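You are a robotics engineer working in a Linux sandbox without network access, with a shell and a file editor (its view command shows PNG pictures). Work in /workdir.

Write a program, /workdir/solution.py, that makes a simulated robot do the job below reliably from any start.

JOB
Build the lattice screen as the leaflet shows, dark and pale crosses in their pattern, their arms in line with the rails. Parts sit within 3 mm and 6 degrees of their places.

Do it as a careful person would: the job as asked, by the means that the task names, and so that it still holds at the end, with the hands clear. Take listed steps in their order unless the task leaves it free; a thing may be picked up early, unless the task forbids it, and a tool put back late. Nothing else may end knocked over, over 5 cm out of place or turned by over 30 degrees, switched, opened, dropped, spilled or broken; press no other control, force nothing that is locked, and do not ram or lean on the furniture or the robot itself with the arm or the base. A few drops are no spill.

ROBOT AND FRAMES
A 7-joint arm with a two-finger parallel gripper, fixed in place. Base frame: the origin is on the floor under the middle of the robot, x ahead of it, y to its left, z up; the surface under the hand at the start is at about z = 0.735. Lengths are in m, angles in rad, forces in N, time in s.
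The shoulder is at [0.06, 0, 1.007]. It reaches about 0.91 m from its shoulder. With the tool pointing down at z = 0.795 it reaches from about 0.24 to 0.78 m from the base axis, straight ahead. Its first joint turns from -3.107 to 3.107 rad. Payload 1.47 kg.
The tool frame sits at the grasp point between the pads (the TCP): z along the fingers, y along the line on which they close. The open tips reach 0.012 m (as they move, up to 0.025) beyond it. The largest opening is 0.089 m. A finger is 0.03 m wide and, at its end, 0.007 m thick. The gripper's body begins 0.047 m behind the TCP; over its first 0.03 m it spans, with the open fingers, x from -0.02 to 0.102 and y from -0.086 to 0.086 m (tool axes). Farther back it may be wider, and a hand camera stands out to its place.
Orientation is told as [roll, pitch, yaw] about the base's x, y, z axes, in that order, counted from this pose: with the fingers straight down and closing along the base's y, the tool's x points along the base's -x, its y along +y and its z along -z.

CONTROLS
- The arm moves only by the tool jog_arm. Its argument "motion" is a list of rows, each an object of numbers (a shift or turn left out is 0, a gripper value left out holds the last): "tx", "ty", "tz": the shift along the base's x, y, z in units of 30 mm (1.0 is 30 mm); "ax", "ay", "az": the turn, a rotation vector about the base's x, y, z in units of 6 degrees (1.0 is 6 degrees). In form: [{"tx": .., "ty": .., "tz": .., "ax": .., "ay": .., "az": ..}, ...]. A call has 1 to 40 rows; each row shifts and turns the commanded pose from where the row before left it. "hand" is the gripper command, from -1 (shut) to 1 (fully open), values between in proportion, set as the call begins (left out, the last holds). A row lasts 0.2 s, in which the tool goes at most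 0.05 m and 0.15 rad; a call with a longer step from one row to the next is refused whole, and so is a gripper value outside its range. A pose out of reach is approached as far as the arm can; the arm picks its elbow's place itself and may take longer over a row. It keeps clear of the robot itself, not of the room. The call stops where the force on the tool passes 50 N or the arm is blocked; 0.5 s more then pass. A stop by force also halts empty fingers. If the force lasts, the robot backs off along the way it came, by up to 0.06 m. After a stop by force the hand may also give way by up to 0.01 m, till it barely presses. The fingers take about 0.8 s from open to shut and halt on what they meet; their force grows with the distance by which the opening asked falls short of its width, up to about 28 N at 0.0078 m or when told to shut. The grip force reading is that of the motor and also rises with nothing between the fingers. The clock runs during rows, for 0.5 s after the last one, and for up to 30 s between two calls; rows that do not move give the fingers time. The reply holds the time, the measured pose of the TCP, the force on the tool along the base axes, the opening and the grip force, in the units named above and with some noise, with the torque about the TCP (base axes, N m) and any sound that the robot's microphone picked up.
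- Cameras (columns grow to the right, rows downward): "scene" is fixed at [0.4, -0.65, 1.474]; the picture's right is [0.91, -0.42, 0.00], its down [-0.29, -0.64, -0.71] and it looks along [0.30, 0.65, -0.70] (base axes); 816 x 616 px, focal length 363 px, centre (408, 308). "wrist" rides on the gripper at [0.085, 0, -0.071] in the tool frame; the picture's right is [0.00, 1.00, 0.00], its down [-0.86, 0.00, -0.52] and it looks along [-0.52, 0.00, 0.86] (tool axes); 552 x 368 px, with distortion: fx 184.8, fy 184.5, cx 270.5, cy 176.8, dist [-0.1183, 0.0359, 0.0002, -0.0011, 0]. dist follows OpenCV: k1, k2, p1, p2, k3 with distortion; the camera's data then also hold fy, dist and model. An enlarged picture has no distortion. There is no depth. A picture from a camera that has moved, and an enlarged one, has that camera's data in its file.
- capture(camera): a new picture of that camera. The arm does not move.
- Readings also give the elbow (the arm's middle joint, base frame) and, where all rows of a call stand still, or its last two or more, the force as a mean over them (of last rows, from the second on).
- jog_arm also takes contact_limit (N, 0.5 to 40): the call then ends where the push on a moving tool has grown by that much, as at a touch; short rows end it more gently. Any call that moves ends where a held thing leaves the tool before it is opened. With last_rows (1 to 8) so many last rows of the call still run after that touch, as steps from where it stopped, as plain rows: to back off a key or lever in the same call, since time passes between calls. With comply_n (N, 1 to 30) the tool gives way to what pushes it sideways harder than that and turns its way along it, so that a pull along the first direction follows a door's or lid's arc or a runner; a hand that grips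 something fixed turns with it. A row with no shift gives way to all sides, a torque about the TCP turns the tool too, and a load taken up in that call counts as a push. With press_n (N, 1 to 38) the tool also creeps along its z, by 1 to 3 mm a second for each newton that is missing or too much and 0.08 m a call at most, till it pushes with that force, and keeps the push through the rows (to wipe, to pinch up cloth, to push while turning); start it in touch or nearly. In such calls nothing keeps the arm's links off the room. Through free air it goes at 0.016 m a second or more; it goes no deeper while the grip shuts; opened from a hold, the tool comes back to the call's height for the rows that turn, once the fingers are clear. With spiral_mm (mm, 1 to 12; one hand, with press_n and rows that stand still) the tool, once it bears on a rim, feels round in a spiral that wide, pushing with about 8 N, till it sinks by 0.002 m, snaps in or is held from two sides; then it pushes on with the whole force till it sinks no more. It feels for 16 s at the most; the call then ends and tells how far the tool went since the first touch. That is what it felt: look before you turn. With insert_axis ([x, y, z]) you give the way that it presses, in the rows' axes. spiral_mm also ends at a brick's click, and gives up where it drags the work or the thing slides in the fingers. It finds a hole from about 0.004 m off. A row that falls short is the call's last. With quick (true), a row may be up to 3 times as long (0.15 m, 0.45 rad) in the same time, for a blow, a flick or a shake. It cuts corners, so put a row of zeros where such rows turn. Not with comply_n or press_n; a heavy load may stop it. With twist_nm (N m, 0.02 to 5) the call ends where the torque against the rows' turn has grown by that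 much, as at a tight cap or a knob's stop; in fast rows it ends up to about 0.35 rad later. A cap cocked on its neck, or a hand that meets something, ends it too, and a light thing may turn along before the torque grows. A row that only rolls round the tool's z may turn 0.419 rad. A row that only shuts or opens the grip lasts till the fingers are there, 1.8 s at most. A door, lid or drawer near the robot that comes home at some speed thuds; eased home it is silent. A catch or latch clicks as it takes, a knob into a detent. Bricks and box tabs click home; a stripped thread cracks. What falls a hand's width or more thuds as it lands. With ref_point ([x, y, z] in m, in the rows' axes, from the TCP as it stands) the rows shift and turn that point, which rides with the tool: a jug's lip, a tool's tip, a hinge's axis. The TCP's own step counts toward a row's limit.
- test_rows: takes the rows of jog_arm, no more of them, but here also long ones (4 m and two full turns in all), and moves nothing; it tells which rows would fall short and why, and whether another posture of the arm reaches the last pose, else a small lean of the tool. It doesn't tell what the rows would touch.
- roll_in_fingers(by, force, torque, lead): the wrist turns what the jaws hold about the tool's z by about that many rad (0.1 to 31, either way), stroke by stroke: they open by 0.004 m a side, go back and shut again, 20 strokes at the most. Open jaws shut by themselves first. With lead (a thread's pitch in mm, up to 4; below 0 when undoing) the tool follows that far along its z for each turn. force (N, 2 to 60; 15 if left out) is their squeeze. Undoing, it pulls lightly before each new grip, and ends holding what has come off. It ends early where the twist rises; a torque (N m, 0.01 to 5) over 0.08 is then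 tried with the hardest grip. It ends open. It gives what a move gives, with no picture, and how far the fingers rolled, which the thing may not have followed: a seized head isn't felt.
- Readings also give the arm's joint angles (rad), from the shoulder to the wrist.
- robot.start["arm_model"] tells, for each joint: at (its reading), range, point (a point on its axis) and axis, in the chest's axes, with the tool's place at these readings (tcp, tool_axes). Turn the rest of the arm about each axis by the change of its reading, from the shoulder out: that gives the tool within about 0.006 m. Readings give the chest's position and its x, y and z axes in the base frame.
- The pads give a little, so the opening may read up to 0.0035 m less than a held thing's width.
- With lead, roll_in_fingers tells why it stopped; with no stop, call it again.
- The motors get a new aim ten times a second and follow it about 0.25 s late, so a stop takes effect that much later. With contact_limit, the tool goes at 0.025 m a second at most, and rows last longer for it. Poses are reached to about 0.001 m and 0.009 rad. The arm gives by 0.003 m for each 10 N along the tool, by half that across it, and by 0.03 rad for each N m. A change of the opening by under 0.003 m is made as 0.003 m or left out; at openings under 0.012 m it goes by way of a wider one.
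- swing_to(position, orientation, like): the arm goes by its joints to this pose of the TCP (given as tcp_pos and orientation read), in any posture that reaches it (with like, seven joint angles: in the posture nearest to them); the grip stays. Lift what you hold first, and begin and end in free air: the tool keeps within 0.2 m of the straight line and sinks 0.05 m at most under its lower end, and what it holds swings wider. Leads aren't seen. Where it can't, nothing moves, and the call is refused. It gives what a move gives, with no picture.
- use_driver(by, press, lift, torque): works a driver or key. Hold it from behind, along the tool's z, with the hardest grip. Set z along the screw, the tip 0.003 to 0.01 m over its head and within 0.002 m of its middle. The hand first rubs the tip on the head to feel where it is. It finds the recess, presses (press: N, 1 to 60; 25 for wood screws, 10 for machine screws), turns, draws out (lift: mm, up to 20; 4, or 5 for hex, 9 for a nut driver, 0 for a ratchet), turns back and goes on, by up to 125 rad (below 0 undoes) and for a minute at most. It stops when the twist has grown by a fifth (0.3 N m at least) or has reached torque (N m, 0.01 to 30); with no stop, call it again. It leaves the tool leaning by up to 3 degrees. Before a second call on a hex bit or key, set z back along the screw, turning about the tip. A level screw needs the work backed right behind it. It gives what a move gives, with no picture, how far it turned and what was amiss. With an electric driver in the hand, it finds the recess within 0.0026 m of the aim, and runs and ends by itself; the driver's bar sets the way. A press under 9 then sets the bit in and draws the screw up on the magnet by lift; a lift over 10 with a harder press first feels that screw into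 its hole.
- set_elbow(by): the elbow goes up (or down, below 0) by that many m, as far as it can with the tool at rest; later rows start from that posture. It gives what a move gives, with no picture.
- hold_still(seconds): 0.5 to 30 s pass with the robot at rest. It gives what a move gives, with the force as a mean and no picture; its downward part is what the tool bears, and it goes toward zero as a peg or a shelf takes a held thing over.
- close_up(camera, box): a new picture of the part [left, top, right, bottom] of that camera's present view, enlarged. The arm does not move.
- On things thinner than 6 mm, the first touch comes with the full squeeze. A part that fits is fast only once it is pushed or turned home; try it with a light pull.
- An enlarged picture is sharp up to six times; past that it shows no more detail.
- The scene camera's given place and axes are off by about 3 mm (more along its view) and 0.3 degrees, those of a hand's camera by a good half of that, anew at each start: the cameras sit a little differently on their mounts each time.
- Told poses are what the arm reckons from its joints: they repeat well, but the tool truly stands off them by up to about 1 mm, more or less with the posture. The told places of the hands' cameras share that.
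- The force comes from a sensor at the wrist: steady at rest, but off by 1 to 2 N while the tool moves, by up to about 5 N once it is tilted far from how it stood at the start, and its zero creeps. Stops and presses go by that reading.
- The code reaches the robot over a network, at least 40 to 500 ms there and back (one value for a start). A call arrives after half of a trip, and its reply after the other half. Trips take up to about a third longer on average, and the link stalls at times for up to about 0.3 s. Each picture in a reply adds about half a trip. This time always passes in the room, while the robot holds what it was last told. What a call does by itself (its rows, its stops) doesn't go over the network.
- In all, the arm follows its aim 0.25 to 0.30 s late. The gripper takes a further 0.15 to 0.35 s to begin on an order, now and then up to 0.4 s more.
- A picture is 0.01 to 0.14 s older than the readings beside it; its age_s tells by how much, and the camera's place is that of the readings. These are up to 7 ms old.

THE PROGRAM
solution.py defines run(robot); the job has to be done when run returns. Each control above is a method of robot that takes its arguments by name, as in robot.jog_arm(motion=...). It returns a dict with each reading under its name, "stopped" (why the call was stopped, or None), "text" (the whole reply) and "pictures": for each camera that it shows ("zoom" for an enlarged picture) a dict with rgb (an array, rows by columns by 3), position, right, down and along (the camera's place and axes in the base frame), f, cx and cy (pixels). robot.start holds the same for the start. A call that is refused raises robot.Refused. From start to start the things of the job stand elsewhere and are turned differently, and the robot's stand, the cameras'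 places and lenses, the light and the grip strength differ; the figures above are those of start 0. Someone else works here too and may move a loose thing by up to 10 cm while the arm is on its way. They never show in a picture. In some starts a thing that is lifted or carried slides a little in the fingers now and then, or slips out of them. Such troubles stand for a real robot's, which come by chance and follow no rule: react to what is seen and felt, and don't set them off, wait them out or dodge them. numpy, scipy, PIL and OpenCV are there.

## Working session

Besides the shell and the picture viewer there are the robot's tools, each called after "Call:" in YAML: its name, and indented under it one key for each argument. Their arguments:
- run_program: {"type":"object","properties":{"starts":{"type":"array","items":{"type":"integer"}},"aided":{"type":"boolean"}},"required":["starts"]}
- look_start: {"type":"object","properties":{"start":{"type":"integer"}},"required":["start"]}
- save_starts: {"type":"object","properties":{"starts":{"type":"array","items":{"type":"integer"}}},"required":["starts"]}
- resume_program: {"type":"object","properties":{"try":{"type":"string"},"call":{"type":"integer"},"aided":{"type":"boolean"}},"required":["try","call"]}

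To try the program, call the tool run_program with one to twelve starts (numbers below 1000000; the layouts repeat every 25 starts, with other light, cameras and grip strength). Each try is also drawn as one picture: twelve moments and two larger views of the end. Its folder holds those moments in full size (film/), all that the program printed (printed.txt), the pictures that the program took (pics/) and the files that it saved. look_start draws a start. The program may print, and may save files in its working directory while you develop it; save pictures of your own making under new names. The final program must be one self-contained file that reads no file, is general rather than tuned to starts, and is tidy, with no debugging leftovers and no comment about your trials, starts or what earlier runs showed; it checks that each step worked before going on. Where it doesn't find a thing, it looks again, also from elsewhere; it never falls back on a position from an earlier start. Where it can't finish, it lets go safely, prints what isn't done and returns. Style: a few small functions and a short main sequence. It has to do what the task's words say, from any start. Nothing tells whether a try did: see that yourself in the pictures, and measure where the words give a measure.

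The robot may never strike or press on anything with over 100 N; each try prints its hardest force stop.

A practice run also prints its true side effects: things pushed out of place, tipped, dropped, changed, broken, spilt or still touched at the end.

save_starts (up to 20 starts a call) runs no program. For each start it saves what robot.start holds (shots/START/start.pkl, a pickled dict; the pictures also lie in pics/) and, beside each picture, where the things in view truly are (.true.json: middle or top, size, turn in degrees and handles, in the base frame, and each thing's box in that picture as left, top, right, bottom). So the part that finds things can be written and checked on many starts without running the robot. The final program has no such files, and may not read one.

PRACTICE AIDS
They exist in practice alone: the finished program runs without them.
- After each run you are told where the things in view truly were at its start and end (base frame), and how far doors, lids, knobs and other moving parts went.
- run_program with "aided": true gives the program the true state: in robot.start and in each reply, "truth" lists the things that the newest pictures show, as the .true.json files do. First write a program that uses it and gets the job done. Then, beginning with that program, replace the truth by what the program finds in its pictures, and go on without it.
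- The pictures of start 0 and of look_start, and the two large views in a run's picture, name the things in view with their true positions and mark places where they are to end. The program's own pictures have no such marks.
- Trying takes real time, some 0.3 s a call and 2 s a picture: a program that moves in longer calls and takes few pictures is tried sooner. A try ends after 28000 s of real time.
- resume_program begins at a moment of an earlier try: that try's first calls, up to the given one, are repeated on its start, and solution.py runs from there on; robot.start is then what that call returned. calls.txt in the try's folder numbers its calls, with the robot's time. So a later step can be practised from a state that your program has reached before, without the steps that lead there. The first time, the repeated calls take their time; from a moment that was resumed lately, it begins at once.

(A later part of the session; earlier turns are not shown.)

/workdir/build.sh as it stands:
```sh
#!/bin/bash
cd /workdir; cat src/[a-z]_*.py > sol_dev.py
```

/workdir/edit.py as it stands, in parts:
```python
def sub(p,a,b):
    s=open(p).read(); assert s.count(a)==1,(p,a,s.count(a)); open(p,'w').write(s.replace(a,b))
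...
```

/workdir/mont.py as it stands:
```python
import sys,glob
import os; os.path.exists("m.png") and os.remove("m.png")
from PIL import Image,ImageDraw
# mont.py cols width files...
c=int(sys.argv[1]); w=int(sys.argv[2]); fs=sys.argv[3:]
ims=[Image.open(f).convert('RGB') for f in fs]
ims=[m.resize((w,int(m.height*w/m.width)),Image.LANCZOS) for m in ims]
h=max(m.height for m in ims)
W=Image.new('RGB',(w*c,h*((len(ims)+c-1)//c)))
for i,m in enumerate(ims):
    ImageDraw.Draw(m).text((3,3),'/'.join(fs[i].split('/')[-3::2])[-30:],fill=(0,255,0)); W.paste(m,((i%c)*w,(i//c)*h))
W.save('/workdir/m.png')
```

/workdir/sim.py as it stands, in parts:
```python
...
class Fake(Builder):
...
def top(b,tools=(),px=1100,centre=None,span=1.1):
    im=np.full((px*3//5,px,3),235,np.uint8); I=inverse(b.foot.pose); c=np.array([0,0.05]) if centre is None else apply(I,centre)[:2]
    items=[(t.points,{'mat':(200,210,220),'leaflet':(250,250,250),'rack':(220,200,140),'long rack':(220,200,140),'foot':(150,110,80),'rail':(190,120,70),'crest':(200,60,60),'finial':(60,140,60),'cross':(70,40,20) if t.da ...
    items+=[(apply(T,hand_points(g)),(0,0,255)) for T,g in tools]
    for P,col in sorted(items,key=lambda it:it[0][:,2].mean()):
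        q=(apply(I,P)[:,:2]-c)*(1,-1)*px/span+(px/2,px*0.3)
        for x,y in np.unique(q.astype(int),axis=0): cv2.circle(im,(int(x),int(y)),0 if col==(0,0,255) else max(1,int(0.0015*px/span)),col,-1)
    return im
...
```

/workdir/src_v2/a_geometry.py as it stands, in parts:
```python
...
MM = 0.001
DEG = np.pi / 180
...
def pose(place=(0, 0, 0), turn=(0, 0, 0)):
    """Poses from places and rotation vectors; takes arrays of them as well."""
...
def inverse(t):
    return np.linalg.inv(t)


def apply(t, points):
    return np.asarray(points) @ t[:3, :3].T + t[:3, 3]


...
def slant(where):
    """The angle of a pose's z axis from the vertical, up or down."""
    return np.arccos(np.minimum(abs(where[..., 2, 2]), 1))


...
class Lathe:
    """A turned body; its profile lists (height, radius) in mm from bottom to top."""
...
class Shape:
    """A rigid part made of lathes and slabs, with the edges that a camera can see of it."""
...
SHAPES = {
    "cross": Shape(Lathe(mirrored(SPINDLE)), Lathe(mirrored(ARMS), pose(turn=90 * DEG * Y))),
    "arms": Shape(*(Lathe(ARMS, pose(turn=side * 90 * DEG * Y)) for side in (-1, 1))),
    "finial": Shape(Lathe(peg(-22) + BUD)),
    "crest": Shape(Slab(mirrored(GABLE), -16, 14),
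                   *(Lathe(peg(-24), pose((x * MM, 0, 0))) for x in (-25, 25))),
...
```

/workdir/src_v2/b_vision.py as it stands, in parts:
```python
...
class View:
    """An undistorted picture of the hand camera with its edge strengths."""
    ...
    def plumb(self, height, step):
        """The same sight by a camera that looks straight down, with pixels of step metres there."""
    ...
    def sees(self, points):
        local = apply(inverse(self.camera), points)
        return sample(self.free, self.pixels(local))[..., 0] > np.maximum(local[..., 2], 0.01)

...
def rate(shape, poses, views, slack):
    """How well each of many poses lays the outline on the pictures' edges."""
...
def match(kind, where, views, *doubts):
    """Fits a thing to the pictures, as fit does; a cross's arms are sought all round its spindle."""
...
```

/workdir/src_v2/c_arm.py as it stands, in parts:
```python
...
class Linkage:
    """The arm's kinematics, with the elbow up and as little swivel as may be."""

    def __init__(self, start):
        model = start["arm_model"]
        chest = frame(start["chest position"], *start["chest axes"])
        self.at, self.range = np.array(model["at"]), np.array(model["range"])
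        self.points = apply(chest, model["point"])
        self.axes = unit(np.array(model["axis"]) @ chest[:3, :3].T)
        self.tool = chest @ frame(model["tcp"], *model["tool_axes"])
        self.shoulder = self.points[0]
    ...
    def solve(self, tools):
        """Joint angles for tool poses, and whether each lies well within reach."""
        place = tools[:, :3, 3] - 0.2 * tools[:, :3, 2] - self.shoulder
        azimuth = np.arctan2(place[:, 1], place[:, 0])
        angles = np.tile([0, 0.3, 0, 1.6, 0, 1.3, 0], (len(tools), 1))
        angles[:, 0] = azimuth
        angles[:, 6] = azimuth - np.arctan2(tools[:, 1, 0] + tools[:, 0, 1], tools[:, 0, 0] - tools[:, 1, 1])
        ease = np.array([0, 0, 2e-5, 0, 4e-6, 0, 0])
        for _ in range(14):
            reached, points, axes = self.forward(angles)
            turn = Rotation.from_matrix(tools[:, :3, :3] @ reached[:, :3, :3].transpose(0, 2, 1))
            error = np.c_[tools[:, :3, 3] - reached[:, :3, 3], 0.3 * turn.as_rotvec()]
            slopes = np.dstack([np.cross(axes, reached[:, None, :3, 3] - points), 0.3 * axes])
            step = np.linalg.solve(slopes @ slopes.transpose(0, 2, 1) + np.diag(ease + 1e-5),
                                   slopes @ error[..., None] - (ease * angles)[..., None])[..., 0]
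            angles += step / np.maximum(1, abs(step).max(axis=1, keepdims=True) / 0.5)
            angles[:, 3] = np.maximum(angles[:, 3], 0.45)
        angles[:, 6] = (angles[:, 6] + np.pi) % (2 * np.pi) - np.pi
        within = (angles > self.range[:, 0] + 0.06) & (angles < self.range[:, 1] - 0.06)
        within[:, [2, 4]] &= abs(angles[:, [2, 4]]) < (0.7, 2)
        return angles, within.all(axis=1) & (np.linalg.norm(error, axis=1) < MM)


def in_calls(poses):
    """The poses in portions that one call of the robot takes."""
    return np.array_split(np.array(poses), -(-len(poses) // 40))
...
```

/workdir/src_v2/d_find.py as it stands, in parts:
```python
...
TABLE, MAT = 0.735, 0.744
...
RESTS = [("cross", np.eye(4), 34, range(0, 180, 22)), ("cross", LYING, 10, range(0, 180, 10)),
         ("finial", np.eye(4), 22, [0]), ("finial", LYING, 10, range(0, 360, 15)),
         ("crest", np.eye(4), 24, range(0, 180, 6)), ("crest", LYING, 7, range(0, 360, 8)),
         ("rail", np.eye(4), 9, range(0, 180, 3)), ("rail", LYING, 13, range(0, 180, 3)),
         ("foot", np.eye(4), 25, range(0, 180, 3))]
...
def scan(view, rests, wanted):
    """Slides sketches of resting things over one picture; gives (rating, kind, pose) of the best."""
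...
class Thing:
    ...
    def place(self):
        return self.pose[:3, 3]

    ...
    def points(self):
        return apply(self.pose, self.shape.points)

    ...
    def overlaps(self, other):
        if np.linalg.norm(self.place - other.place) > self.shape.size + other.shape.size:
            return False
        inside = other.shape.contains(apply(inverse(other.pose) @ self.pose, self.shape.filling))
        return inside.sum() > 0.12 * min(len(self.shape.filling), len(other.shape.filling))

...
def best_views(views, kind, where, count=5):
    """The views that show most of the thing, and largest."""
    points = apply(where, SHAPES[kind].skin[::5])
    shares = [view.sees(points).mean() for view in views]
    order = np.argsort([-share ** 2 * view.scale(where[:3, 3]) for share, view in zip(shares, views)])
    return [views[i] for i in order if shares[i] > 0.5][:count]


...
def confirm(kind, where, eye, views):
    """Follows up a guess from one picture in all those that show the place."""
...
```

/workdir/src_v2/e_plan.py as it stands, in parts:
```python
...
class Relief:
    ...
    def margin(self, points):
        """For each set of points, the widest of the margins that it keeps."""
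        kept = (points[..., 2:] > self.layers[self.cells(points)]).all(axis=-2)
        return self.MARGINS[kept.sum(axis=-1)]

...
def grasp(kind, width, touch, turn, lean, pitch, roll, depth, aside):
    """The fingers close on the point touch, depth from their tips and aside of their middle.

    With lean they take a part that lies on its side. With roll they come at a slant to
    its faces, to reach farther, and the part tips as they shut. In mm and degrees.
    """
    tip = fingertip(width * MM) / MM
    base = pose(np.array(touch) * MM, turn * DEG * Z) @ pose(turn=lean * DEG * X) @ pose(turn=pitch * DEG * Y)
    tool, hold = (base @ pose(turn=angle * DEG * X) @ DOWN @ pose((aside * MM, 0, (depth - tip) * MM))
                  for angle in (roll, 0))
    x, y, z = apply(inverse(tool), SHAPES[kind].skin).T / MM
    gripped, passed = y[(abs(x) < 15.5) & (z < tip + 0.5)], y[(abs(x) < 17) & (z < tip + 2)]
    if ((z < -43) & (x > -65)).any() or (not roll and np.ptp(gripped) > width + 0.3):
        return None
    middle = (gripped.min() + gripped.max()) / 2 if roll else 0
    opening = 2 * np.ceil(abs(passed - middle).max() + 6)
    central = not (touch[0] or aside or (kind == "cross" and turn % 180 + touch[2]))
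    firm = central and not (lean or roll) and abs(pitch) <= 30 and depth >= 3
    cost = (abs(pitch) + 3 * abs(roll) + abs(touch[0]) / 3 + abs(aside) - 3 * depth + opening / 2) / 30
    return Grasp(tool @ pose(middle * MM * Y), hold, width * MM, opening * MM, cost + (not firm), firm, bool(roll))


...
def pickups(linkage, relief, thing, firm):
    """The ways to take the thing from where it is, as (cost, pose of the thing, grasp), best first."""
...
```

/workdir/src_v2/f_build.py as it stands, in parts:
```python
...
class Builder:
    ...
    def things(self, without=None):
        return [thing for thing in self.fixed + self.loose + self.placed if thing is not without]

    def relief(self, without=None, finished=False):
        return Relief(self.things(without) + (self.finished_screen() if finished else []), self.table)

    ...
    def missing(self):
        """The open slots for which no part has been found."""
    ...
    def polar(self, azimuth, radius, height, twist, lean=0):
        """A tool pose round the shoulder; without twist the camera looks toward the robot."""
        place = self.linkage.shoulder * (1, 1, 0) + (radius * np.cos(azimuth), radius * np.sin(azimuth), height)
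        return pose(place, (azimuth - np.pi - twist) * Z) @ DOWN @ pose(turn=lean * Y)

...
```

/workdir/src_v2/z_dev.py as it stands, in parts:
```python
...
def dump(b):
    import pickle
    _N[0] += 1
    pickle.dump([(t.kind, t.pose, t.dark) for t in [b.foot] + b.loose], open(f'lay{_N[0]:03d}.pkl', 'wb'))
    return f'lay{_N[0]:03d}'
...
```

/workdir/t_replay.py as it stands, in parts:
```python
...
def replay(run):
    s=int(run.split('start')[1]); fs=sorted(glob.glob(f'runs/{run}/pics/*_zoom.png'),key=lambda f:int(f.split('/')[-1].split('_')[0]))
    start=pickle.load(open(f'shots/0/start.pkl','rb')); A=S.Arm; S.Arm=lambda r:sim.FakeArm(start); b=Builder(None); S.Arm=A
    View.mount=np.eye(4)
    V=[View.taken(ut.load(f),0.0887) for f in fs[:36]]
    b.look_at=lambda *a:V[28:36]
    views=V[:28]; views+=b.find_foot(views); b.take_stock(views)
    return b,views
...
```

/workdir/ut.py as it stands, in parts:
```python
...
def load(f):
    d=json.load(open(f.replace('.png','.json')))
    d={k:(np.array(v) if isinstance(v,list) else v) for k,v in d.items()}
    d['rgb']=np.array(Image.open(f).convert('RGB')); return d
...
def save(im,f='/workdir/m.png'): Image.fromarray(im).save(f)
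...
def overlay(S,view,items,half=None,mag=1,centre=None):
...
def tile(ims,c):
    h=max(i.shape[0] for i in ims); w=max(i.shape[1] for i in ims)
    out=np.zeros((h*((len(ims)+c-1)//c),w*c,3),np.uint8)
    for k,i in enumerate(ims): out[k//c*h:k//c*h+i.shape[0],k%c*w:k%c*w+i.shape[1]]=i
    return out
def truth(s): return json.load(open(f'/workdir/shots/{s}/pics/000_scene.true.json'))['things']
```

```bash
cd /workdir; cat t_replay.py; cat edit.py; grep -E "found|missing" runs/012_start3/log.txt | cut -c1-120 | tail -12; sed -n '/115 PICK cross False \[0.7677/,/MISHAP/p' runs/012_start2/log.txt | cut -c1-190
```

```text
"""Replays the first survey of a run from its stored pictures."""
import sys, glob, pickle, time, resource, numpy as np
import sol_dev as S, ut
from sol_dev import *
import sim
def replay(run):
    s=int(run.split('start')[1]); fs=sorted(glob.glob(f'runs/{run}/pics/*_zoom.png'),key=lambda f:int(f.split('/')[-1].split('_')[0]))
    start=pickle.load(open(f'shots/0/start.pkl','rb')); A=S.Arm; S.Arm=lambda r:sim.FakeArm(start); b=Builder(None); S.Arm=A
    View.mount=np.eye(4)
    V=[View.taken(ut.load(f),0.0887) for f in fs[:36]]
    b.look_at=lambda *a:V[28:36]
    views=V[:28]; views+=b.find_foot(views); b.take_stock(views)
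    return b,views
if __name__=='__main__':
    for run in sys.argv[1:]:
        t=time.time(); b,_=replay(run); s=int(run.split('start')[1])
        print(run,round(time.time()-t),'s',resource.getrusage(0).ru_maxrss//1000,'MB',[str(x) for x in b.missing()])
        tr=ut.truth(s%25)
        for th in b.loose:
            o=min(tr,key=lambda t:np.linalg.norm(th.place-t['centre']))
            yaw=np.degrees(np.arctan2(th.pose[1,0],th.pose[0,0]))
            print(th.kind,th.dark,th.place.round(3),round(th.support,2),'slant',round(slant(th.pose)/DEG),'yaw',round(yaw%180),'|',o['name'][:12],round(np.linalg.norm(th.place-o['centre'])*1000,1),[v for k,v in o.items() if 'turn' in k or 'yaw' in k])
def sub(p,a,b):
    s=open(p).read(); assert s.count(a)==1,(p,a,s.count(a)); open(p,'w').write(s.replace(a,b))
def span(p,a,z,b):
    s=open(p).read(); assert s.count(a)==1,(p,a,s.count(a)); i=s.index(a); j=s.index(z,i) if z else len(s); open(p,'w').write(s[:i]+b+s[j:])
A,B,C,D,E,F,Zd=['src/'+n+'.py' for n in 'a_geometry b_vision c_arm d_find e_plan f_build z_dev'.split()]
54 found 0 rail False [0.2268 0.7518 0.7525] 0.91 1 0
54 found 0 rail False [0.5544 0.2856 0.7526] 0.85 8 0
54 found 0 crest False [0.551  0.4225 0.7717] 0.73 0 0
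54 found 0 rail False [0.127  0.7678 0.7529] 0.79 1 0
54 found 0 cross True [0.0705 0.5413 0.78  ] 0.33 6 47
68 missing ['dark cross']
117 missing ['dark cross']
174 missing ['dark cross']
227 found 0 rail False [0.5363 0.3434 0.7525] 0.83 5 0
239 missing ['dark cross']
262 found 0 cross True [0.0629 0.633  0.7645] 0.27 76 65
262 missing []
115 PICK cross False [0.7677 0.1355 0.7453] firm False rolled False cost 4.55 0.016 0.028 slant 16
115     663.8 [0.3481, 0.3887, 1.0038] [-0.005, -0.021, 2.353] F [-0.6, -0.3, -1.0] gap 0.0276 j -0.094 1.703 None
116     672.6 [0.7968, 0.1057, 0.8203] [-0.269, 0.011, 2.866] F [-0.6, -0.3, -0.6] gap 0.0276 j -0.236 0.201 None
116     673.5 [0.7968, 0.1058, 0.8203] [-0.269, 0.011, 2.866] F [-0.6, -0.3, -1.0] gap 0.0276 j -0.236 0.201 None
117 refine cross 0.71 [0.9 0.1 0. ] [-0.4  0.4  0.2] fit101
117     674.9 [0.7993, 0.1115, 0.8009] [-0.26, 0.003, 2.875] F [-0.5, -0.5, -1.1] gap 0.0276 j -0.223 0.234 None
117     677.3 [0.8008, 0.1203, 0.7672] [-0.263, 0.009, 2.875] F [-0.5, -0.1, -0.8] gap 0.0276 j -0.133 0.265 None
117 refine cross 0.69 [-0.2  0.2 -0.2] [0.  0.2 0.1] fit102
117     678.7 [0.8009, 0.1202, 0.7674] [-0.263, 0.009, 2.875] F [-0.4, 0.0, -0.7] gap 0.0276 j -0.133 0.265 None
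117     679.9 [0.8009, 0.1201, 0.7677] [-0.263, 0.01, 2.875] F [-0.3, -0.2, -0.2] gap 0.0152 j -0.134 0.265 None
117     681.3 [0.8005, 0.1204, 0.7894] [-0.263, 0.009, 2.875] F [-0.8, 0.0, -0.7] gap 0.0152 j -0.119 0.265 None
118 held cross ((0.82), ([-0.5, -0.1, -1.6]), ([-0.1, -6.3,  1.3])) ((0.83), ([ 0.2, -0.1, -2.2]), ([-0.2, -5.9,  1.3])) 
118 fit103
119     684.2 [0.7987, 0.1202, 0.7896] [-0.261, 0.0, 2.873] F [-0.4, -0.1, -1.2] gap 0.0152 j -0.106 0.274 None
119     687.3 [0.603, 0.1494, 0.8052] [-0.264, 0.12, 1.819] F [-0.8, -0.3, -0.4] gap 0.0152 j -0.838 1.19 None
120 held cross ((0.73), ([ 0.1, -0.3,  0.1]), ([-0. ,  0.2, -0.1])) ((0.74), ([ 0.4, -0.3, -0.1]), ([-0. ,  0.3, -0.1])) 
120 fit104
120     690.3 [0.6024, 0.1484, 0.793] [-0.266, 0.12, 1.819] F [-0.5, -0.4, -0.5] gap 0.0152 j -0.805 1.173 None
120     693.6 [0.6049, 0.1501, 0.7827] [-0.274, 0.112, 1.818] F [-1.1, 0.3, 7.3] gap 0.0 j -0.759 1.148 stopped in row 13: the force on the tool changed by as much as was asked; the commande
120 lowered, high by [2.  1.2 3.5]
120     699.2 [0.6033, 0.1498, 0.7832] [-0.264, 0.117, 1.824] F [-1.1, 1.0, 11.0] gap 0.0 j -0.768 1.157 None
120     700.5 [0.6035, 0.1499, 0.7834] [-0.267, 0.115, 1.824] F [-0.6, -0.6, 0.7] gap 0.0 j -0.764 1.154 stopped in row 3: the force on the tool changed by as much as was asked; the commande
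120 lowered, high by [0.6 1.  4.2]
120     702.3 [0.6034, 0.1498, 0.8044] [-0.267, 0.117, 1.824] F [-0.3, -0.3, -0.6] gap 0.0 j -0.824 1.187 None
121     703.6 [0.6036, 0.1482, 0.8047] [-0.26, 0.123, 1.824] F [-0.3, -0.2, -1.0] gap 0.0 j -0.829 1.192 None
121 elbow off [ 0.03591988 -0.10705798  0.02612776] [[ 0.33226396  0.40752168 -0.05138747  2.10026174 -0.28520198  0.39118117  1.84020283]]
121     705.1 [0.6038, 0.1492, 0.8049] [-0.26, 0.123, 1.824] F [-0.4, -0.3, -1.0] gap 0.0 j -0.297 1.67 None
121 elbow now [ 0.00901988 -0.02805798  0.00202776]
121     706.0 [0.6037, 0.149, 0.8045] [-0.26, 0.123, 1.824] F [-0.5, -0.2, -0.8] gap 0.0 j -0.297 1.667 None
121 MISHAP the cross is not in the fingers
```

```bash
cd /workdir; cat > t_s3.py <<'E'
from t_replay import *
np.set_printoptions(suppress=True,precision=3,linewidth=200)
run='012_start3'
b,views=replay(run)
print([str(x) for x in b.missing()])
print([t for t in ut.truth(3) if np.hypot(t['centre'][0]-0.064,t['centre'][1]-0.633)<0.02])
P=pose([0.064,0.633,0.761])
V=best_views(views,'cross',P,8)
ut.save(ut.tile([ut.overlay(S,v,[(SHAPES['cross'],P)][:0] or [(Shape(Lathe([(0,1),(1,1)])),P)],half=0.06,mag=400) for v in V],4))
pickle.dump((views,View.mount,[(t.kind,t.pose) for t in b.things()]),open('/tmp/s3.pkl','wb'))
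E
OMP_NUM_THREADS=1 python t_s3.py & OMP_NUM_THREADS=1 python t_replay.py 012_start5 | head -3; wait
```

```text
['dark cross']
[{'name': 'dark turned cross', 'centre': [0.064, 0.633, 0.761], 'size': [0.048, 0.02, 0.068], 'yaw': -56.0, 'tilt': 68, 'foot_top_z': [0.738, 0.784], 'box': [462, 303, 489, 338]}]
012_start5 68 s 559 MB ['rail']
cross True [0.322 0.277 0.779] 0.54 slant 0 yaw 95 | dark turned  0.8 [95.0]
cross True [0.28  0.206 0.779] 0.49 slant 0 yaw 156 | dark turned  1.5 [-25.0]
```

View /workdir/m.png

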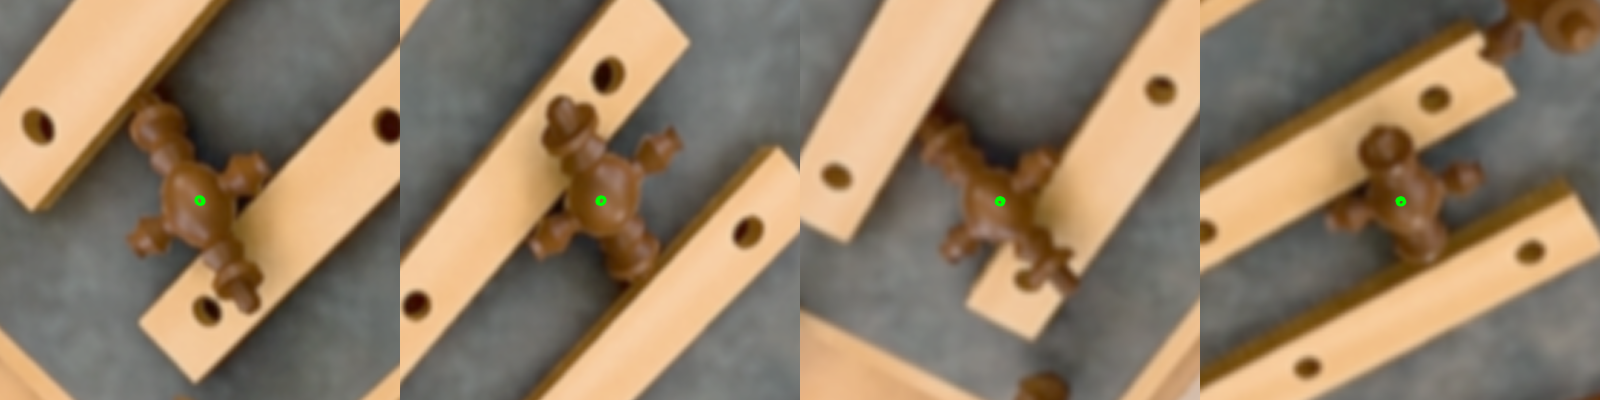

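```bash
cd /workdir; cat > t_s3b.py <<'E'
from t_replay import *
np.set_printoptions(suppress=True,precision=3,linewidth=200)
views,View.mount,known=pickle.load(open('/tmp/s3.pkl','rb')); known=[Thing(*k) for k in known]
c=np.array([0.064,0.633,0.761])
rests=[r for r in RESTS if r[0]=='cross']
t=time.time()
G=sorted((g for v in views for g in scan(v,rests,lambda p:0.2<np.linalg.norm(p[:2])<0.95)),key=lambda g:-g[0]); print(time.time()-t)
G=[g for g in G if not any(map(Thing('cross',g[2]).overlaps,known))] if 0 else G[:1500]
n=0
for i,(r,k,w,eye) in enumerate(G):
    if any(map(Thing('cross',w).overlaps,known)): continue
    n+=1
    if np.linalg.norm(w[:2,3]-c[:2])<0.03:
        t=time.time(); th=confirm(k,w,eye,views); print(i,n,round(r,2),w[:3,3],round(slant(w)/DEG),'->',th.place,round(th.support,2),round(slant(th.pose)/DEG),round(time.time()-t,2))
    if n>250: break
V=best_views(views,'cross',pose(c))
R=Rotation.random(3000,random_state=0).as_rotvec(); P=pose(c,R); r=rate(SHAPES['cross'],P,V,2*MM)
for i in np.argsort(-r)[:4]:
    w,s=match('cross',P[i],V); print(r[i],w[:3,3],s,slant(w)/DEG,w[2,:3])
E
python t_s3b.py
```

```text
6.082068204879761
103 34 0.19 [0.08  0.631 0.778] 0 -> [0.079 0.633 0.765] 0.14 5 0.18
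111 38 0.19 [0.069 0.658 0.778] 0 -> [0.067 0.646 0.805] 0.09 2 0.09
138 57 0.18 [0.063 0.618 0.778] 0 -> [0.058 0.622 0.768] 0.16 5 0.15
161 75 0.18 [0.052 0.626 0.778] 0 -> [0.063 0.633 0.762] 0.26 2 0.09
174 84 0.18 [0.043 0.621 0.778] 0 -> [0.049 0.623 0.769] 0.14 3 0.09
281 165 0.17 [0.073 0.62  0.778] 0 -> [0.075 0.623 0.768] 0.16 5 0.15
294 173 0.17 [0.069 0.644 0.754] 90 -> [0.065 0.64  0.761] 0.16 89 0.2
297 176 0.16 [0.065 0.625 0.778] 0 -> [0.07  0.622 0.788] 0.14 6 0.15
305 181 0.16 [0.058 0.625 0.778] 0 -> [0.063 0.634 0.762] 0.29 4 0.08
0.2415972222222222 [0.063 0.633 0.762] 0.37473051793420425 69.72254652794793 [-0.054 -0.936 -0.347]
0.22003472222222223 [0.063 0.633 0.762] 0.3862903045898337 69.12623611236762 [-0.053 -0.933 -0.356]
0.2134722222222222 [0.063 0.633 0.762] 0.37310936104787157 68.5666113319615 [-0.051  0.929  0.365]
0.21107638888888888 [0.063 0.633 0.762] 0.38804702635082106 69.00520494029719 [ 0.053  0.932 -0.358]
```

```bash
cd /workdir; cat > t_s5.py <<'E'
from t_replay import *
np.set_printoptions(suppress=True,precision=3,linewidth=200)
b,views=replay('012_start5')
pickle.dump((views,View.mount,[(t.kind,t.pose) for t in b.things()]),open('/tmp/s5.pkl','wb'))
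known=[t for t in b.things() if t.kind!='rail']
rests=[r for r in RESTS if r[0]=='rail']
tr=[t for t in ut.truth(5) if 'rail' in t['name']]; print([(t['centre'],t['yaw']) for t in tr])
G=sorted((g for v in views for g in scan(v,rests,b.in_range)),key=lambda g:-g[0])
n=0
for i,(r,k,w,eye) in enumerate(G):
    if any(map(Thing(k,w).overlaps,known)): continue
    n+=1
    d=[np.linalg.norm(w[:2,3]-t['centre'][:2]) for t in tr]
    if n<25 or min(d)<0.03:
        th=confirm(k,w,eye,views); print(i,n,round(r,2),apply(inverse(b.foot.pose),w[:3,3]),round(slant(w)/DEG),'->',np.argmin(d),round(min(d),3),round(th.support,2))
    if n>200: break
E
python t_s5.py
```

```text
[([0.178, 0.56, 0.753], -45.0), ([0.224, 0.67, 0.753], 1.0), ([0.57, 0.16, 0.753], -34.0)]
24 1 0.27 [-0.315 -0.    -0.017] 0 -> 0 0.05 0.87
30 2 0.27 [ 0.175  0.365 -0.013] 90 -> 2 0.389 0.25
35 3 0.27 [ 0.151 -0.209 -0.013] 90 -> 2 0.249 0.32
42 4 0.26 [-0.095 -0.25  -0.013] 90 -> 0 0.303 0.11
47 5 0.26 [ 0.13  -0.209 -0.013] 90 -> 2 0.262 0.3
49 6 0.26 [ 0.185  0.294 -0.013] 90 -> 2 0.319 0.21
52 7 0.26 [-0.184  0.367 -0.013] 90 -> 1 0.286 0.19
70 8 0.25 [-0.251 -0.176 -0.013] 90 -> 0 0.177 0.18
71 9 0.25 [ 0.171 -0.209 -0.013] 90 -> 2 0.238 0.25
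72 10 0.25 [-0.022 -0.231 -0.013] 90 -> 0 0.335 0.07
84 11 0.25 [-0.193  0.292 -0.013] 90 -> 1 0.216 0.14
86 12 0.25 [-0.477 -0.213 -0.013] 90 -> 0 0.301 0.42
97 13 0.24 [ 0.201  0.223 -0.013] 90 -> 2 0.247 0.24
99 14 0.24 [ 0.292  0.309 -0.013] 90 -> 2 0.314 0.13
100 15 0.24 [ 0.217 -0.247 -0.013] 90 -> 2 0.253 0.07
116 16 0.23 [-0.203  0.245 -0.013] 90 -> 1 0.172 0.2
118 17 0.23 [-0.344  0.073 -0.017] 0 -> 1 0.05 0.88
123 18 0.23 [ 0.263 -0.209 -0.013] 90 -> 2 0.206 0.3
137 19 0.23 [-0.085 -0.215 -0.013] 90 -> 0 0.281 0.25
139 20 0.23 [ 0.253 -0.179 -0.013] 90 -> 2 0.178 0.2
142 21 0.23 [-0.169 -0.249 -0.013] 90 -> 0 0.267 0.09
143 22 0.23 [-0.138 -0.214 -0.013] 90 -> 0 0.249 0.29
147 23 0.22 [-0.225 -0.25  -0.013] 90 -> 0 0.254 0.16
156 24 0.22 [-0.154 -0.215 -0.013] 90 -> 0 0.242 0.29
157 25 0.22 [-0.264  0.003 -0.013] 90 -> 0 0.003 0.36
240 51 0.2 [-0.29  -0.    -0.013] 90 -> 0 0.025 0.3
248 53 0.2 [-0.315  0.105 -0.013] 90 -> 1 0.007 0.36
253 55 0.2 [-0.243  0.001 -0.013] 90 -> 0 0.023 0.32
279 60 0.2 [-0.32   0.117 -0.013] 90 -> 1 0.012 0.21
425 100 0.18 [ 0.266 -0.011 -0.013] 90 -> 2 0.029 0.27
446 107 0.18 [-0.249  0.    -0.013] 90 -> 0 0.016 0.29
468 117 0.18 [-0.275  0.022 -0.013] 90 -> 0 0.023 0.23
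474 118 0.18 [-0.25  -0.    -0.013] 90 -> 0 0.015 0.33
485 122 0.18 [-0.314  0.113 -0.013] 90 -> 1 0.004 0.42
513 135 0.18 [-0.273 -0.    -0.013] 90 -> 0 0.008 0.31
603 172 0.17 [-0.288  0.02  -0.013] 90 -> 0 0.03 0.25
608 174 0.17 [ 0.288 -0.007 -0.013] 90 -> 2 0.007 0.33
659 201 0.17 [-0.298  0.126 -0.013] 90 -> 1 0.02 0.33
```

```bash
cd /workdir; cat > t_s5b.py <<'E'
from t_replay import *
np.set_printoptions(suppress=True,precision=3,linewidth=200)
views,View.mount,known=pickle.load(open('/tmp/s5.pkl','rb')); known=[Thing(*k) for k in known if k[0]!='rail']
tr=[t for t in ut.truth(5) if 'rail' in t['name']]
ims=[]
for t in tr:
    P=pose(t['centre'],t['yaw']*DEG*Z)
    print([o.kind for o in known if Thing('rail',P).overlaps(o)])
    for i,v in enumerate(views):
        sh=v.sees(apply(P,SHAPES['rail'].skin[::5])).mean()
        if sh>0.5:
            pv=v.plumb(MAT+0.02,MM)
            G=[g for g in scan(v,[r for r in RESTS if r[0]=='rail'][:1],lambda p:np.linalg.norm(p[:2]-P[:2,3])<0.04)]
            g=max(G,key=lambda g:g[0]) if G else None
            print(i,round(sh,2),rate(SHAPES['rail'],P[None],[pv],2*MM).round(2),rate(SHAPES['rail'],P[None],[v],2*MM).round(2),g and (round(g[0],2),g[2][:3,3]-P[:3,3],[o.kind for o in known if Thing('rail',g[2]).overlaps(o)]))
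            if t is tr[2] and len(ims)<4: ims.append(ut.overlay(S,pv,[(SHAPES['rail'],P)],half=0.14,mag=500))
ut.save(ut.tile(ims,4))
E
python t_s5b.py
```

```text
['mat']
1 0.54 [0.26] [0.26] (np.float64(0.15), array([ 0.001, -0.001,  0.   ]), ['mat'])
2 0.53 [0.27] [0.25] (np.float64(0.21), array([0.001, 0.002, 0.   ]), ['mat'])
3 1.0 [0.33] [0.33] (np.float64(0.33), array([-0.   , -0.001,  0.   ]), ['mat'])
5 0.73 [0.36] [0.38] (np.float64(0.22), array([ 0.   , -0.002,  0.   ]), ['mat'])
22 0.86 [0.32] [0.31] (np.float64(0.26), array([-0.001, -0.002,  0.   ]), ['mat'])
23 0.74 [0.39] [0.38] (np.float64(0.27), array([0., 0., 0.]), ['mat'])
24 1.0 [0.38] [0.38] (np.float64(0.36), array([-0., -0.,  0.]), ['mat'])
35 0.55 [0.27] [0.23] (np.float64(0.16), array([-0.001, -0.001,  0.   ]), ['mat'])
['mat']
3 0.98 [0.35] [0.33] (np.float64(0.32), array([-0.001, -0.001,  0.   ]), ['mat'])
5 0.73 [0.32] [0.31] (np.float64(0.23), array([-0.,  0.,  0.]), ['mat'])
22 0.84 [0.31] [0.26] (np.float64(0.24), array([ 0.001, -0.   ,  0.   ]), ['mat'])
24 1.0 [0.35] [0.33] (np.float64(0.32), array([ 0.001, -0.001,  0.   ]), ['mat'])
['mat']
8 0.72 [0.33] [0.35] (np.float64(0.2), array([-0.001, -0.001,  0.   ]), ['mat'])
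10 0.79 [0.32] [0.32] (np.float64(0.3), array([-0.001, -0.002,  0.   ]), ['mat'])
11 0.77 [0.27] [0.27] (np.float64(0.24), array([0.001, 0.   , 0.   ]), ['mat'])
13 0.59 [0.28] [0.34] (np.float64(0.2), array([-0.002, -0.002,  0.   ]), ['mat'])
14 0.69 [0.28] [0.31] (np.float64(0.2), array([0.   , 0.002, 0.   ]), ['mat'])
15 0.76 [0.33] [0.35] (np.float64(0.21), array([-0.001, -0.   ,  0.   ]), ['mat'])
16 0.82 [0.35] [0.35] (np.float64(0.25), array([-0.001,  0.001,  0.   ]), ['mat'])
17 0.72 [0.35] [0.37] (np.float64(0.23), array([-0.001,  0.002,  0.   ]), ['mat'])
19 0.56 [0.31] [0.32] (np.float64(0.18), array([-0.041,  0.028,  0.   ]), ['mat'])
```

```bash
cd /workdir; python sim.py 0,1,2,3,5,6,8,9,10 > /tmp/sim_before.txt 2>&1 &
cd /workdir; sleep 3; python - <<'E'
from edit import *
sub(E,'x, y, z = apply(inverse(tool), SHAPES[kind].skin).T / MM','x, y, z = apply(inverse(tool), SHAPES[kind].points).T / MM')
# mast and wrist
sub(C,'''    """The arm's kinematics, with the elbow up and as little swivel as may be."""
''','''    """The arm's kinematics, with the elbow up, the wrist bent down and as little swivel as may be."""

    MAST = (-0.115, 0.164)      # the upright pole on the robot's pedestal
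''')
sub(C,'''        within[:, [2, 4]] &= abs(angles[:, [2, 4]]) < (0.7, 2)
        return angles, within.all(axis=1) & (np.linalg.norm(error, axis=1) < MM)
''','''        within[:, [2, 4]] &= abs(angles[:, [2, 4]]) < (0.7, 2)
        within[:, 5] &= angles[:, 5] > 0.1
        links = np.linspace(points[:, [0, 3]], points[:, [3, 5]], 20)
        clear = (np.linalg.norm(links[..., :2] - self.MAST, axis=-1) > (0.138, 0.125)).all(axis=(0, 2))
        return angles, within.all(axis=1) & clear & (np.linalg.norm(error, axis=1) < MM)
''')
E
wait; cat /tmp/sim_before.txt; ./build.sh; export OMP_NUM_THREADS=1; python sim.py 0,1,2,3 > a.txt 2>&1 & python sim.py 5,6,8,9,10 > b.txt 2>&1; wait; cat a.txt b.txt
```

```text
0 34s open 0  | fin0/8>P0/14 cre0/14>P0/14 rai3/8>S0/8 rai1/8>S0/8 cro15/14>S15/14 cro*35/2>P60/22 rai3/8>S0/8 cre0/14>S0/4 fin0/14>S0/8 fin0/14>S0/8
1 37s open 0  | rai2/8>S0/8 rai*2/8>P0/8 rai0/2>S0/8 cro15/4>S15/8 cro1/14>S0/14 rai*17/8>P0/8 rai0/8>S0/8 cre*31/14>P0/14 cre0/14>S0/4 fin4/14>S0/8 fin30/8>S30/8
2 40s open 0  | cre0/8>P0/14 cro*23/4>P60/8 rai1/8>S0/8 rai6/8>S0/8 cro1/14>S0/22 cro*16/2>P15/2 cro*45/4>P45/22 cro*45/4>P45/22 rai1/8>S0/8 cre0/14>S0/4 fin1/14>S0/8 fin15/4>S15/8
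3 22s open 5 no dark cross can be taken | fin1/8>P0/14 cro0/22>P0/22 cre0/8>P0/8 rai0/8>S0/8 rai15/4>S15/8 cro15/14>S15/14 cro15/22>S15/14
5 37s open 0  | fin0/4>P0/14 rai1/8>S0/8 rai1/8>S0/8 cro*33/4>P60/22 cro*60/4>P30/14 cro*60/4>P30/22 rai1/8>S0/8 cre0/8>S0/4 fin0/14>S0/8 fin1/8>S0/8
6 53s open 0  | cro0/4>S0/14 rai1/8>S0/8 cro0/4>S0/14 rai*15/8>P0/8 rai0/8>S0/8 cro*23/2>P0/8 cro*60/4>P30/22 rai*0/8>P0/8 rai0/8>S0/8 cre15/4>S15/4 fin1/8>S0/8 fin30/14>S30/4
8 54s open 0  | cre0/14>P0/14 fin3/8>P0/14 cro1/14>S0/14 rai3/8>S0/8 cro1/14>S0/14 rai*10/8>P0/4 rai0/8>S0/8 cro1/14>S0/14 cro*46/4>P30/22 cro*44/4>P45/22 rai*14/8>P0/8 rai0/8>S0/8 cre0/14>S0/4 fin0/14>S0/8 fin*3/8>P0/8 fin*60/8>P30/8 fin0/14>S0/8
9 39s open 0  | cro0/22>P0/22 cre0/4>P0/14 cro1/22>S0/14 rai10/4>S15/8 cro1/14>S0/14 rai*16/8>P0/8 rai0/8>S0/8 rai*9/8>P0/8 rai0/8>S0/8 cre0/14>S0/4 fin1/14>S0/8 fin6/14>S0/8
10 33s open 0  | fin8/8>P0/14 rai2/8>S0/8 cro0/4>S0/14 rai1/8>S0/8 rai2/4>S0/8 cre0/8>S0/8 fin0/14>S0/8 fin*45/4>P45/4 fin0/14>S0/8
0 33s open 0  | fin0/8>P0/14 cre0/14>P0/14 rai3/8>S0/8 rai1/8>S0/8 cro15/14>S15/14 cro*35/2>P60/22 rai3/8>S0/8 cre0/14>S0/4 fin0/14>S0/8 fin0/14>S0/8
1 35s open 0  | rai2/8>S0/8 rai*2/8>P0/8 rai0/2>S0/8 cro15/4>S15/8 cro1/14>S0/14 rai*17/8>P0/8 rai0/8>S0/8 cre*31/8>P0/14 cre0/14>S0/4 fin4/14>S0/8 fin30/8>S30/8
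2 37s open 0  | cre0/8>P0/14 cro*23/4>P60/8 rai1/8>S0/8 rai6/8>S0/8 cro1/14>S0/22 cro*16/2>P15/2 cro*45/4>P45/22 cro*45/4>P45/22 rai1/8>S0/8 cre0/14>S0/4 fin1/14>S0/8 fin15/4>S15/8
3 20s open 5 no dark cross can be taken | fin1/8>P0/14 cro0/22>P0/22 cre0/8>P0/8 rai0/8>S0/8 rai15/4>S15/8 cro15/14>S15/14 cro15/22>S15/14
5 26s open 5 no dark cross can be taken | fin0/4>P0/14 rai1/8>S0/8 rai1/8>S0/8 cro*15/2>P15/2 cro*45/4>P45/22 cro*60/4>P30/14
6 50s open 0  | cro0/4>S0/14 rai1/8>S0/8 cro0/4>S0/14 rai*15/8>P0/8 rai0/8>S0/8 cro*23/2>P0/8 cro*60/4>P30/22 rai*0/8>P0/8 rai0/8>S0/8 cre15/4>S15/4 fin1/8>S0/8 fin30/14>S30/4
8 50s open 0  | cre0/14>P0/14 fin3/8>P0/14 cro1/14>S0/14 rai3/8>S0/8 cro1/14>S0/14 rai*10/8>P0/4 rai0/8>S0/8 cro15/8>S15/14 cro1/14>S0/14 cro*46/4>P30/22 cro*46/2>P45/22 rai*14/8>P0/8 rai0/8>S0/8 cre0/14>S0/4 fin0/14>S0/8 fin*3/8>P0/8 fin*60/8>P30/8 fin0/14>S0/8
9 38s open 0  | cro0/22>P0/22 cre0/4>P0/14 cro1/22>S0/14 rai10/4>S15/8 cro1/14>S0/14 rai*16/8>P0/8 rai0/8>S0/8 rai*9/8>P0/4 rai0/8>S0/8 cre0/14>S0/4 fin1/14>S0/8 fin6/14>S0/8
10 32s open 0  | fin8/8>P0/14 rai2/8>S0/8 cro0/4>S0/14 rai1/8>S0/8 rai2/4>S0/8 cre0/8>S0/8 fin0/14>S0/8 fin*45/4>P45/4 fin0/14>S0/8
```

```bash
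cd /workdir; cat > t_far.py <<'E'
from sim import *
np.set_printoptions(suppress=True,precision=3,linewidth=200)
b=Fake(5)
t=min(b.loose,key=lambda t:t.place[0]); print(t.pose, apply(inverse(b.foot.pose),t.place))
rel=b.relief(without=t)
W=pickups(b.linkage,rel,t,False); print(len(W))
for c,w,way in W[:10]: T=w@way.tool; print(round(c,2),T[:3,3],T[:3,2],b.linkage.solve(T[None])[0])
# how the workable region for plain downward grasps looks
for r in (0.4,0.5,0.6,0.7):
    az=np.arange(80,125); T=np.array([b.polar(a*DEG,r,0.77,0) for a in az]); ok=b.linkage.solve(T)[1]; print(r,az[ok].max())
print(np.degrees(np.arctan2(t.place[1],t.place[0]-0.06)))
E
python t_far.py; python - <<'E'
import sys; sys.path.insert(0,'/workdir')
import ut,numpy as np
for s in range(12):
    T=[t for t in ut.truth(s) if any(k in t['name'] for k in ('cross','rail','crest','finial'))]
    a=[(round(np.degrees(np.arctan2(t['centre'][1],t['centre'][0]-0.06))),round(np.hypot(t['centre'][1],t['centre'][0]-0.06),2),t['name'][-6:],t['tilt']) for t in T]
    print(s,sorted(a)[-2:],sorted(a)[0])
E
```

```text
[[ 0.932  0.248  0.263 -0.077]
 [ 0.255  0.066 -0.965  0.559]
 [-0.256  0.967 -0.002  0.746]
 [ 0.     0.     0.     1.   ]] [-0.444 -0.181 -0.024]
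2
6.01 [-0.081  0.595  0.767] [-0.248 -0.066 -0.967] [[ 1.685  0.746  0.051  1.571  0.293  0.875 -0.308]]
6.01 [-0.062  0.525  0.767] [-0.248 -0.066 -0.967] [[ 1.673  0.543  0.051  1.921  0.347  0.738 -0.385]]
0.4 105
0.5 102
0.6 101
0.7 101
103.73467021335547
0 [(89, np.float64(0.63), ' cross', 0), (93, np.float64(0.5), ' cross', 0)] (4, np.float64(0.5), ' cross', 0)
1 [(83, np.float64(0.68), ' cross', 0), (85, np.float64(0.6), ' cross', 0)] (10, np.float64(0.59), ' cross', 0)
2 [(98, np.float64(0.48), ' cross', 0), (101, np.float64(0.58), ' cross', 90)] (7, np.float64(0.48), ' cross', 0)
3 [(92, np.float64(0.72), ' cross', 0), (96, np.float64(0.65), ' cross', 0)] (22, np.float64(0.5), ' cross', 0)
4 [(85, np.float64(0.6), ' cross', 0), (91, np.float64(0.54), ' cross', 0)] (9, np.float64(0.49), ' cross', 0)
5 [(97, np.float64(0.47), ' cross', 0), (104, np.float64(0.58), ' cross', 90)] (-2, np.float64(0.54), ' cross', 90)
6 [(74, np.float64(0.48), ' cross', 0), (82, np.float64(0.66), ' cross', 0)] (15, np.float64(0.68), ' cross', 0)
7 [(78, np.float64(0.63), ' cross', 0), (91, np.float64(0.59), ' cross', 0)] (14, np.float64(0.48), ' cross', 0)
8 [(102, np.float64(0.62), ' cross', 0), (103, np.float64(0.76), ' cross', 90)] (22, np.float64(0.47), ' cross', 0)
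9 [(82, np.float64(0.73), 'e rail', 5), (83, np.float64(0.66), ' cross', 0)] (12, np.float64(0.6), ' cross', 0)
10 [(88, np.float64(0.61), ' cross', 0), (95, np.float64(0.56), ' cross', 0)] (6, np.float64(0.49), ' cross', 0)
11 [(94, np.float64(0.71), ' cross', 0), (97, np.float64(0.52), ' cross', 0)] (13, np.float64(0.4), ' cross', 0)
```

```bash
cd /workdir; ls runs/012_start10/*.pkl runs/012_start3/*.pkl; cat > t_r10.py <<'E'
from sim import *
import glob
np.set_printoptions(suppress=True,precision=3,linewidth=200)
L=pickle.load(open(sorted(glob.glob('runs/012_start10/lay*.pkl'))[1],'rb'))
import sim; sim.layout=lambda s:L
b=Fake(10)
t=max((t for t in b.loose if t.kind=='rail'),key=lambda t:t.place[0]); print(inverse(b.foot.pose)@t.pose)
rel=b.relief(without=t)
print(rel.margin(t.points+14*MM*Z))
W=pickups(b.linkage,rel,t,False); print(len(W))
for c,w,way in W[:3]: T=w@way.tool; print(round(c,2),T[:3,3],T[:3,2],b.linkage.solve(T[None])[0])
ut.save(top(b,span=0.9))
E
python t_r10.py; python mont.py 2 800 m.png runs/012_start10/film/11*.png
```

```text
runs/012_start10/lay001.pkl
runs/012_start10/lay026.pkl
runs/012_start10/lay147.pkl
runs/012_start10/lay157.pkl
runs/012_start10/lay167.pkl
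runs/012_start3/lay035.pkl
runs/012_start3/lay110.pkl
[[-1.    -0.013  0.001  0.207]
 [ 0.013 -1.    -0.011  0.13 ]
 [ 0.001 -0.011  1.    -0.016]
 [ 0.     0.     0.     1.   ]]
0.0
21
1.99 [0.667 0.324 0.775] [ 0.007  0.008 -1.   ] [[0.489 0.988 0.001 1.104 0.004 1.039 1.287]]
1.99 [0.667 0.324 0.775] [ 0.007  0.008 -1.   ] [[ 0.489  0.988  0.001  1.104  0.004  1.039 -1.855]]
2.19 [0.667 0.324 0.773] [ 0.007  0.008 -1.   ] [[0.489 0.991 0.001 1.104 0.004 1.036 1.287]]Traceback (most recent call last):
  File "/workdir/mont.py", line 6, in <module>
    ims=[Image.open(f).convert('RGB') for f in fs]
         ~~~~~~~~~~^^^
    fp = builtins.open(filename, "rb")
FileNotFoundError: [Errno 2] No such file or directory: 'm.png'
```

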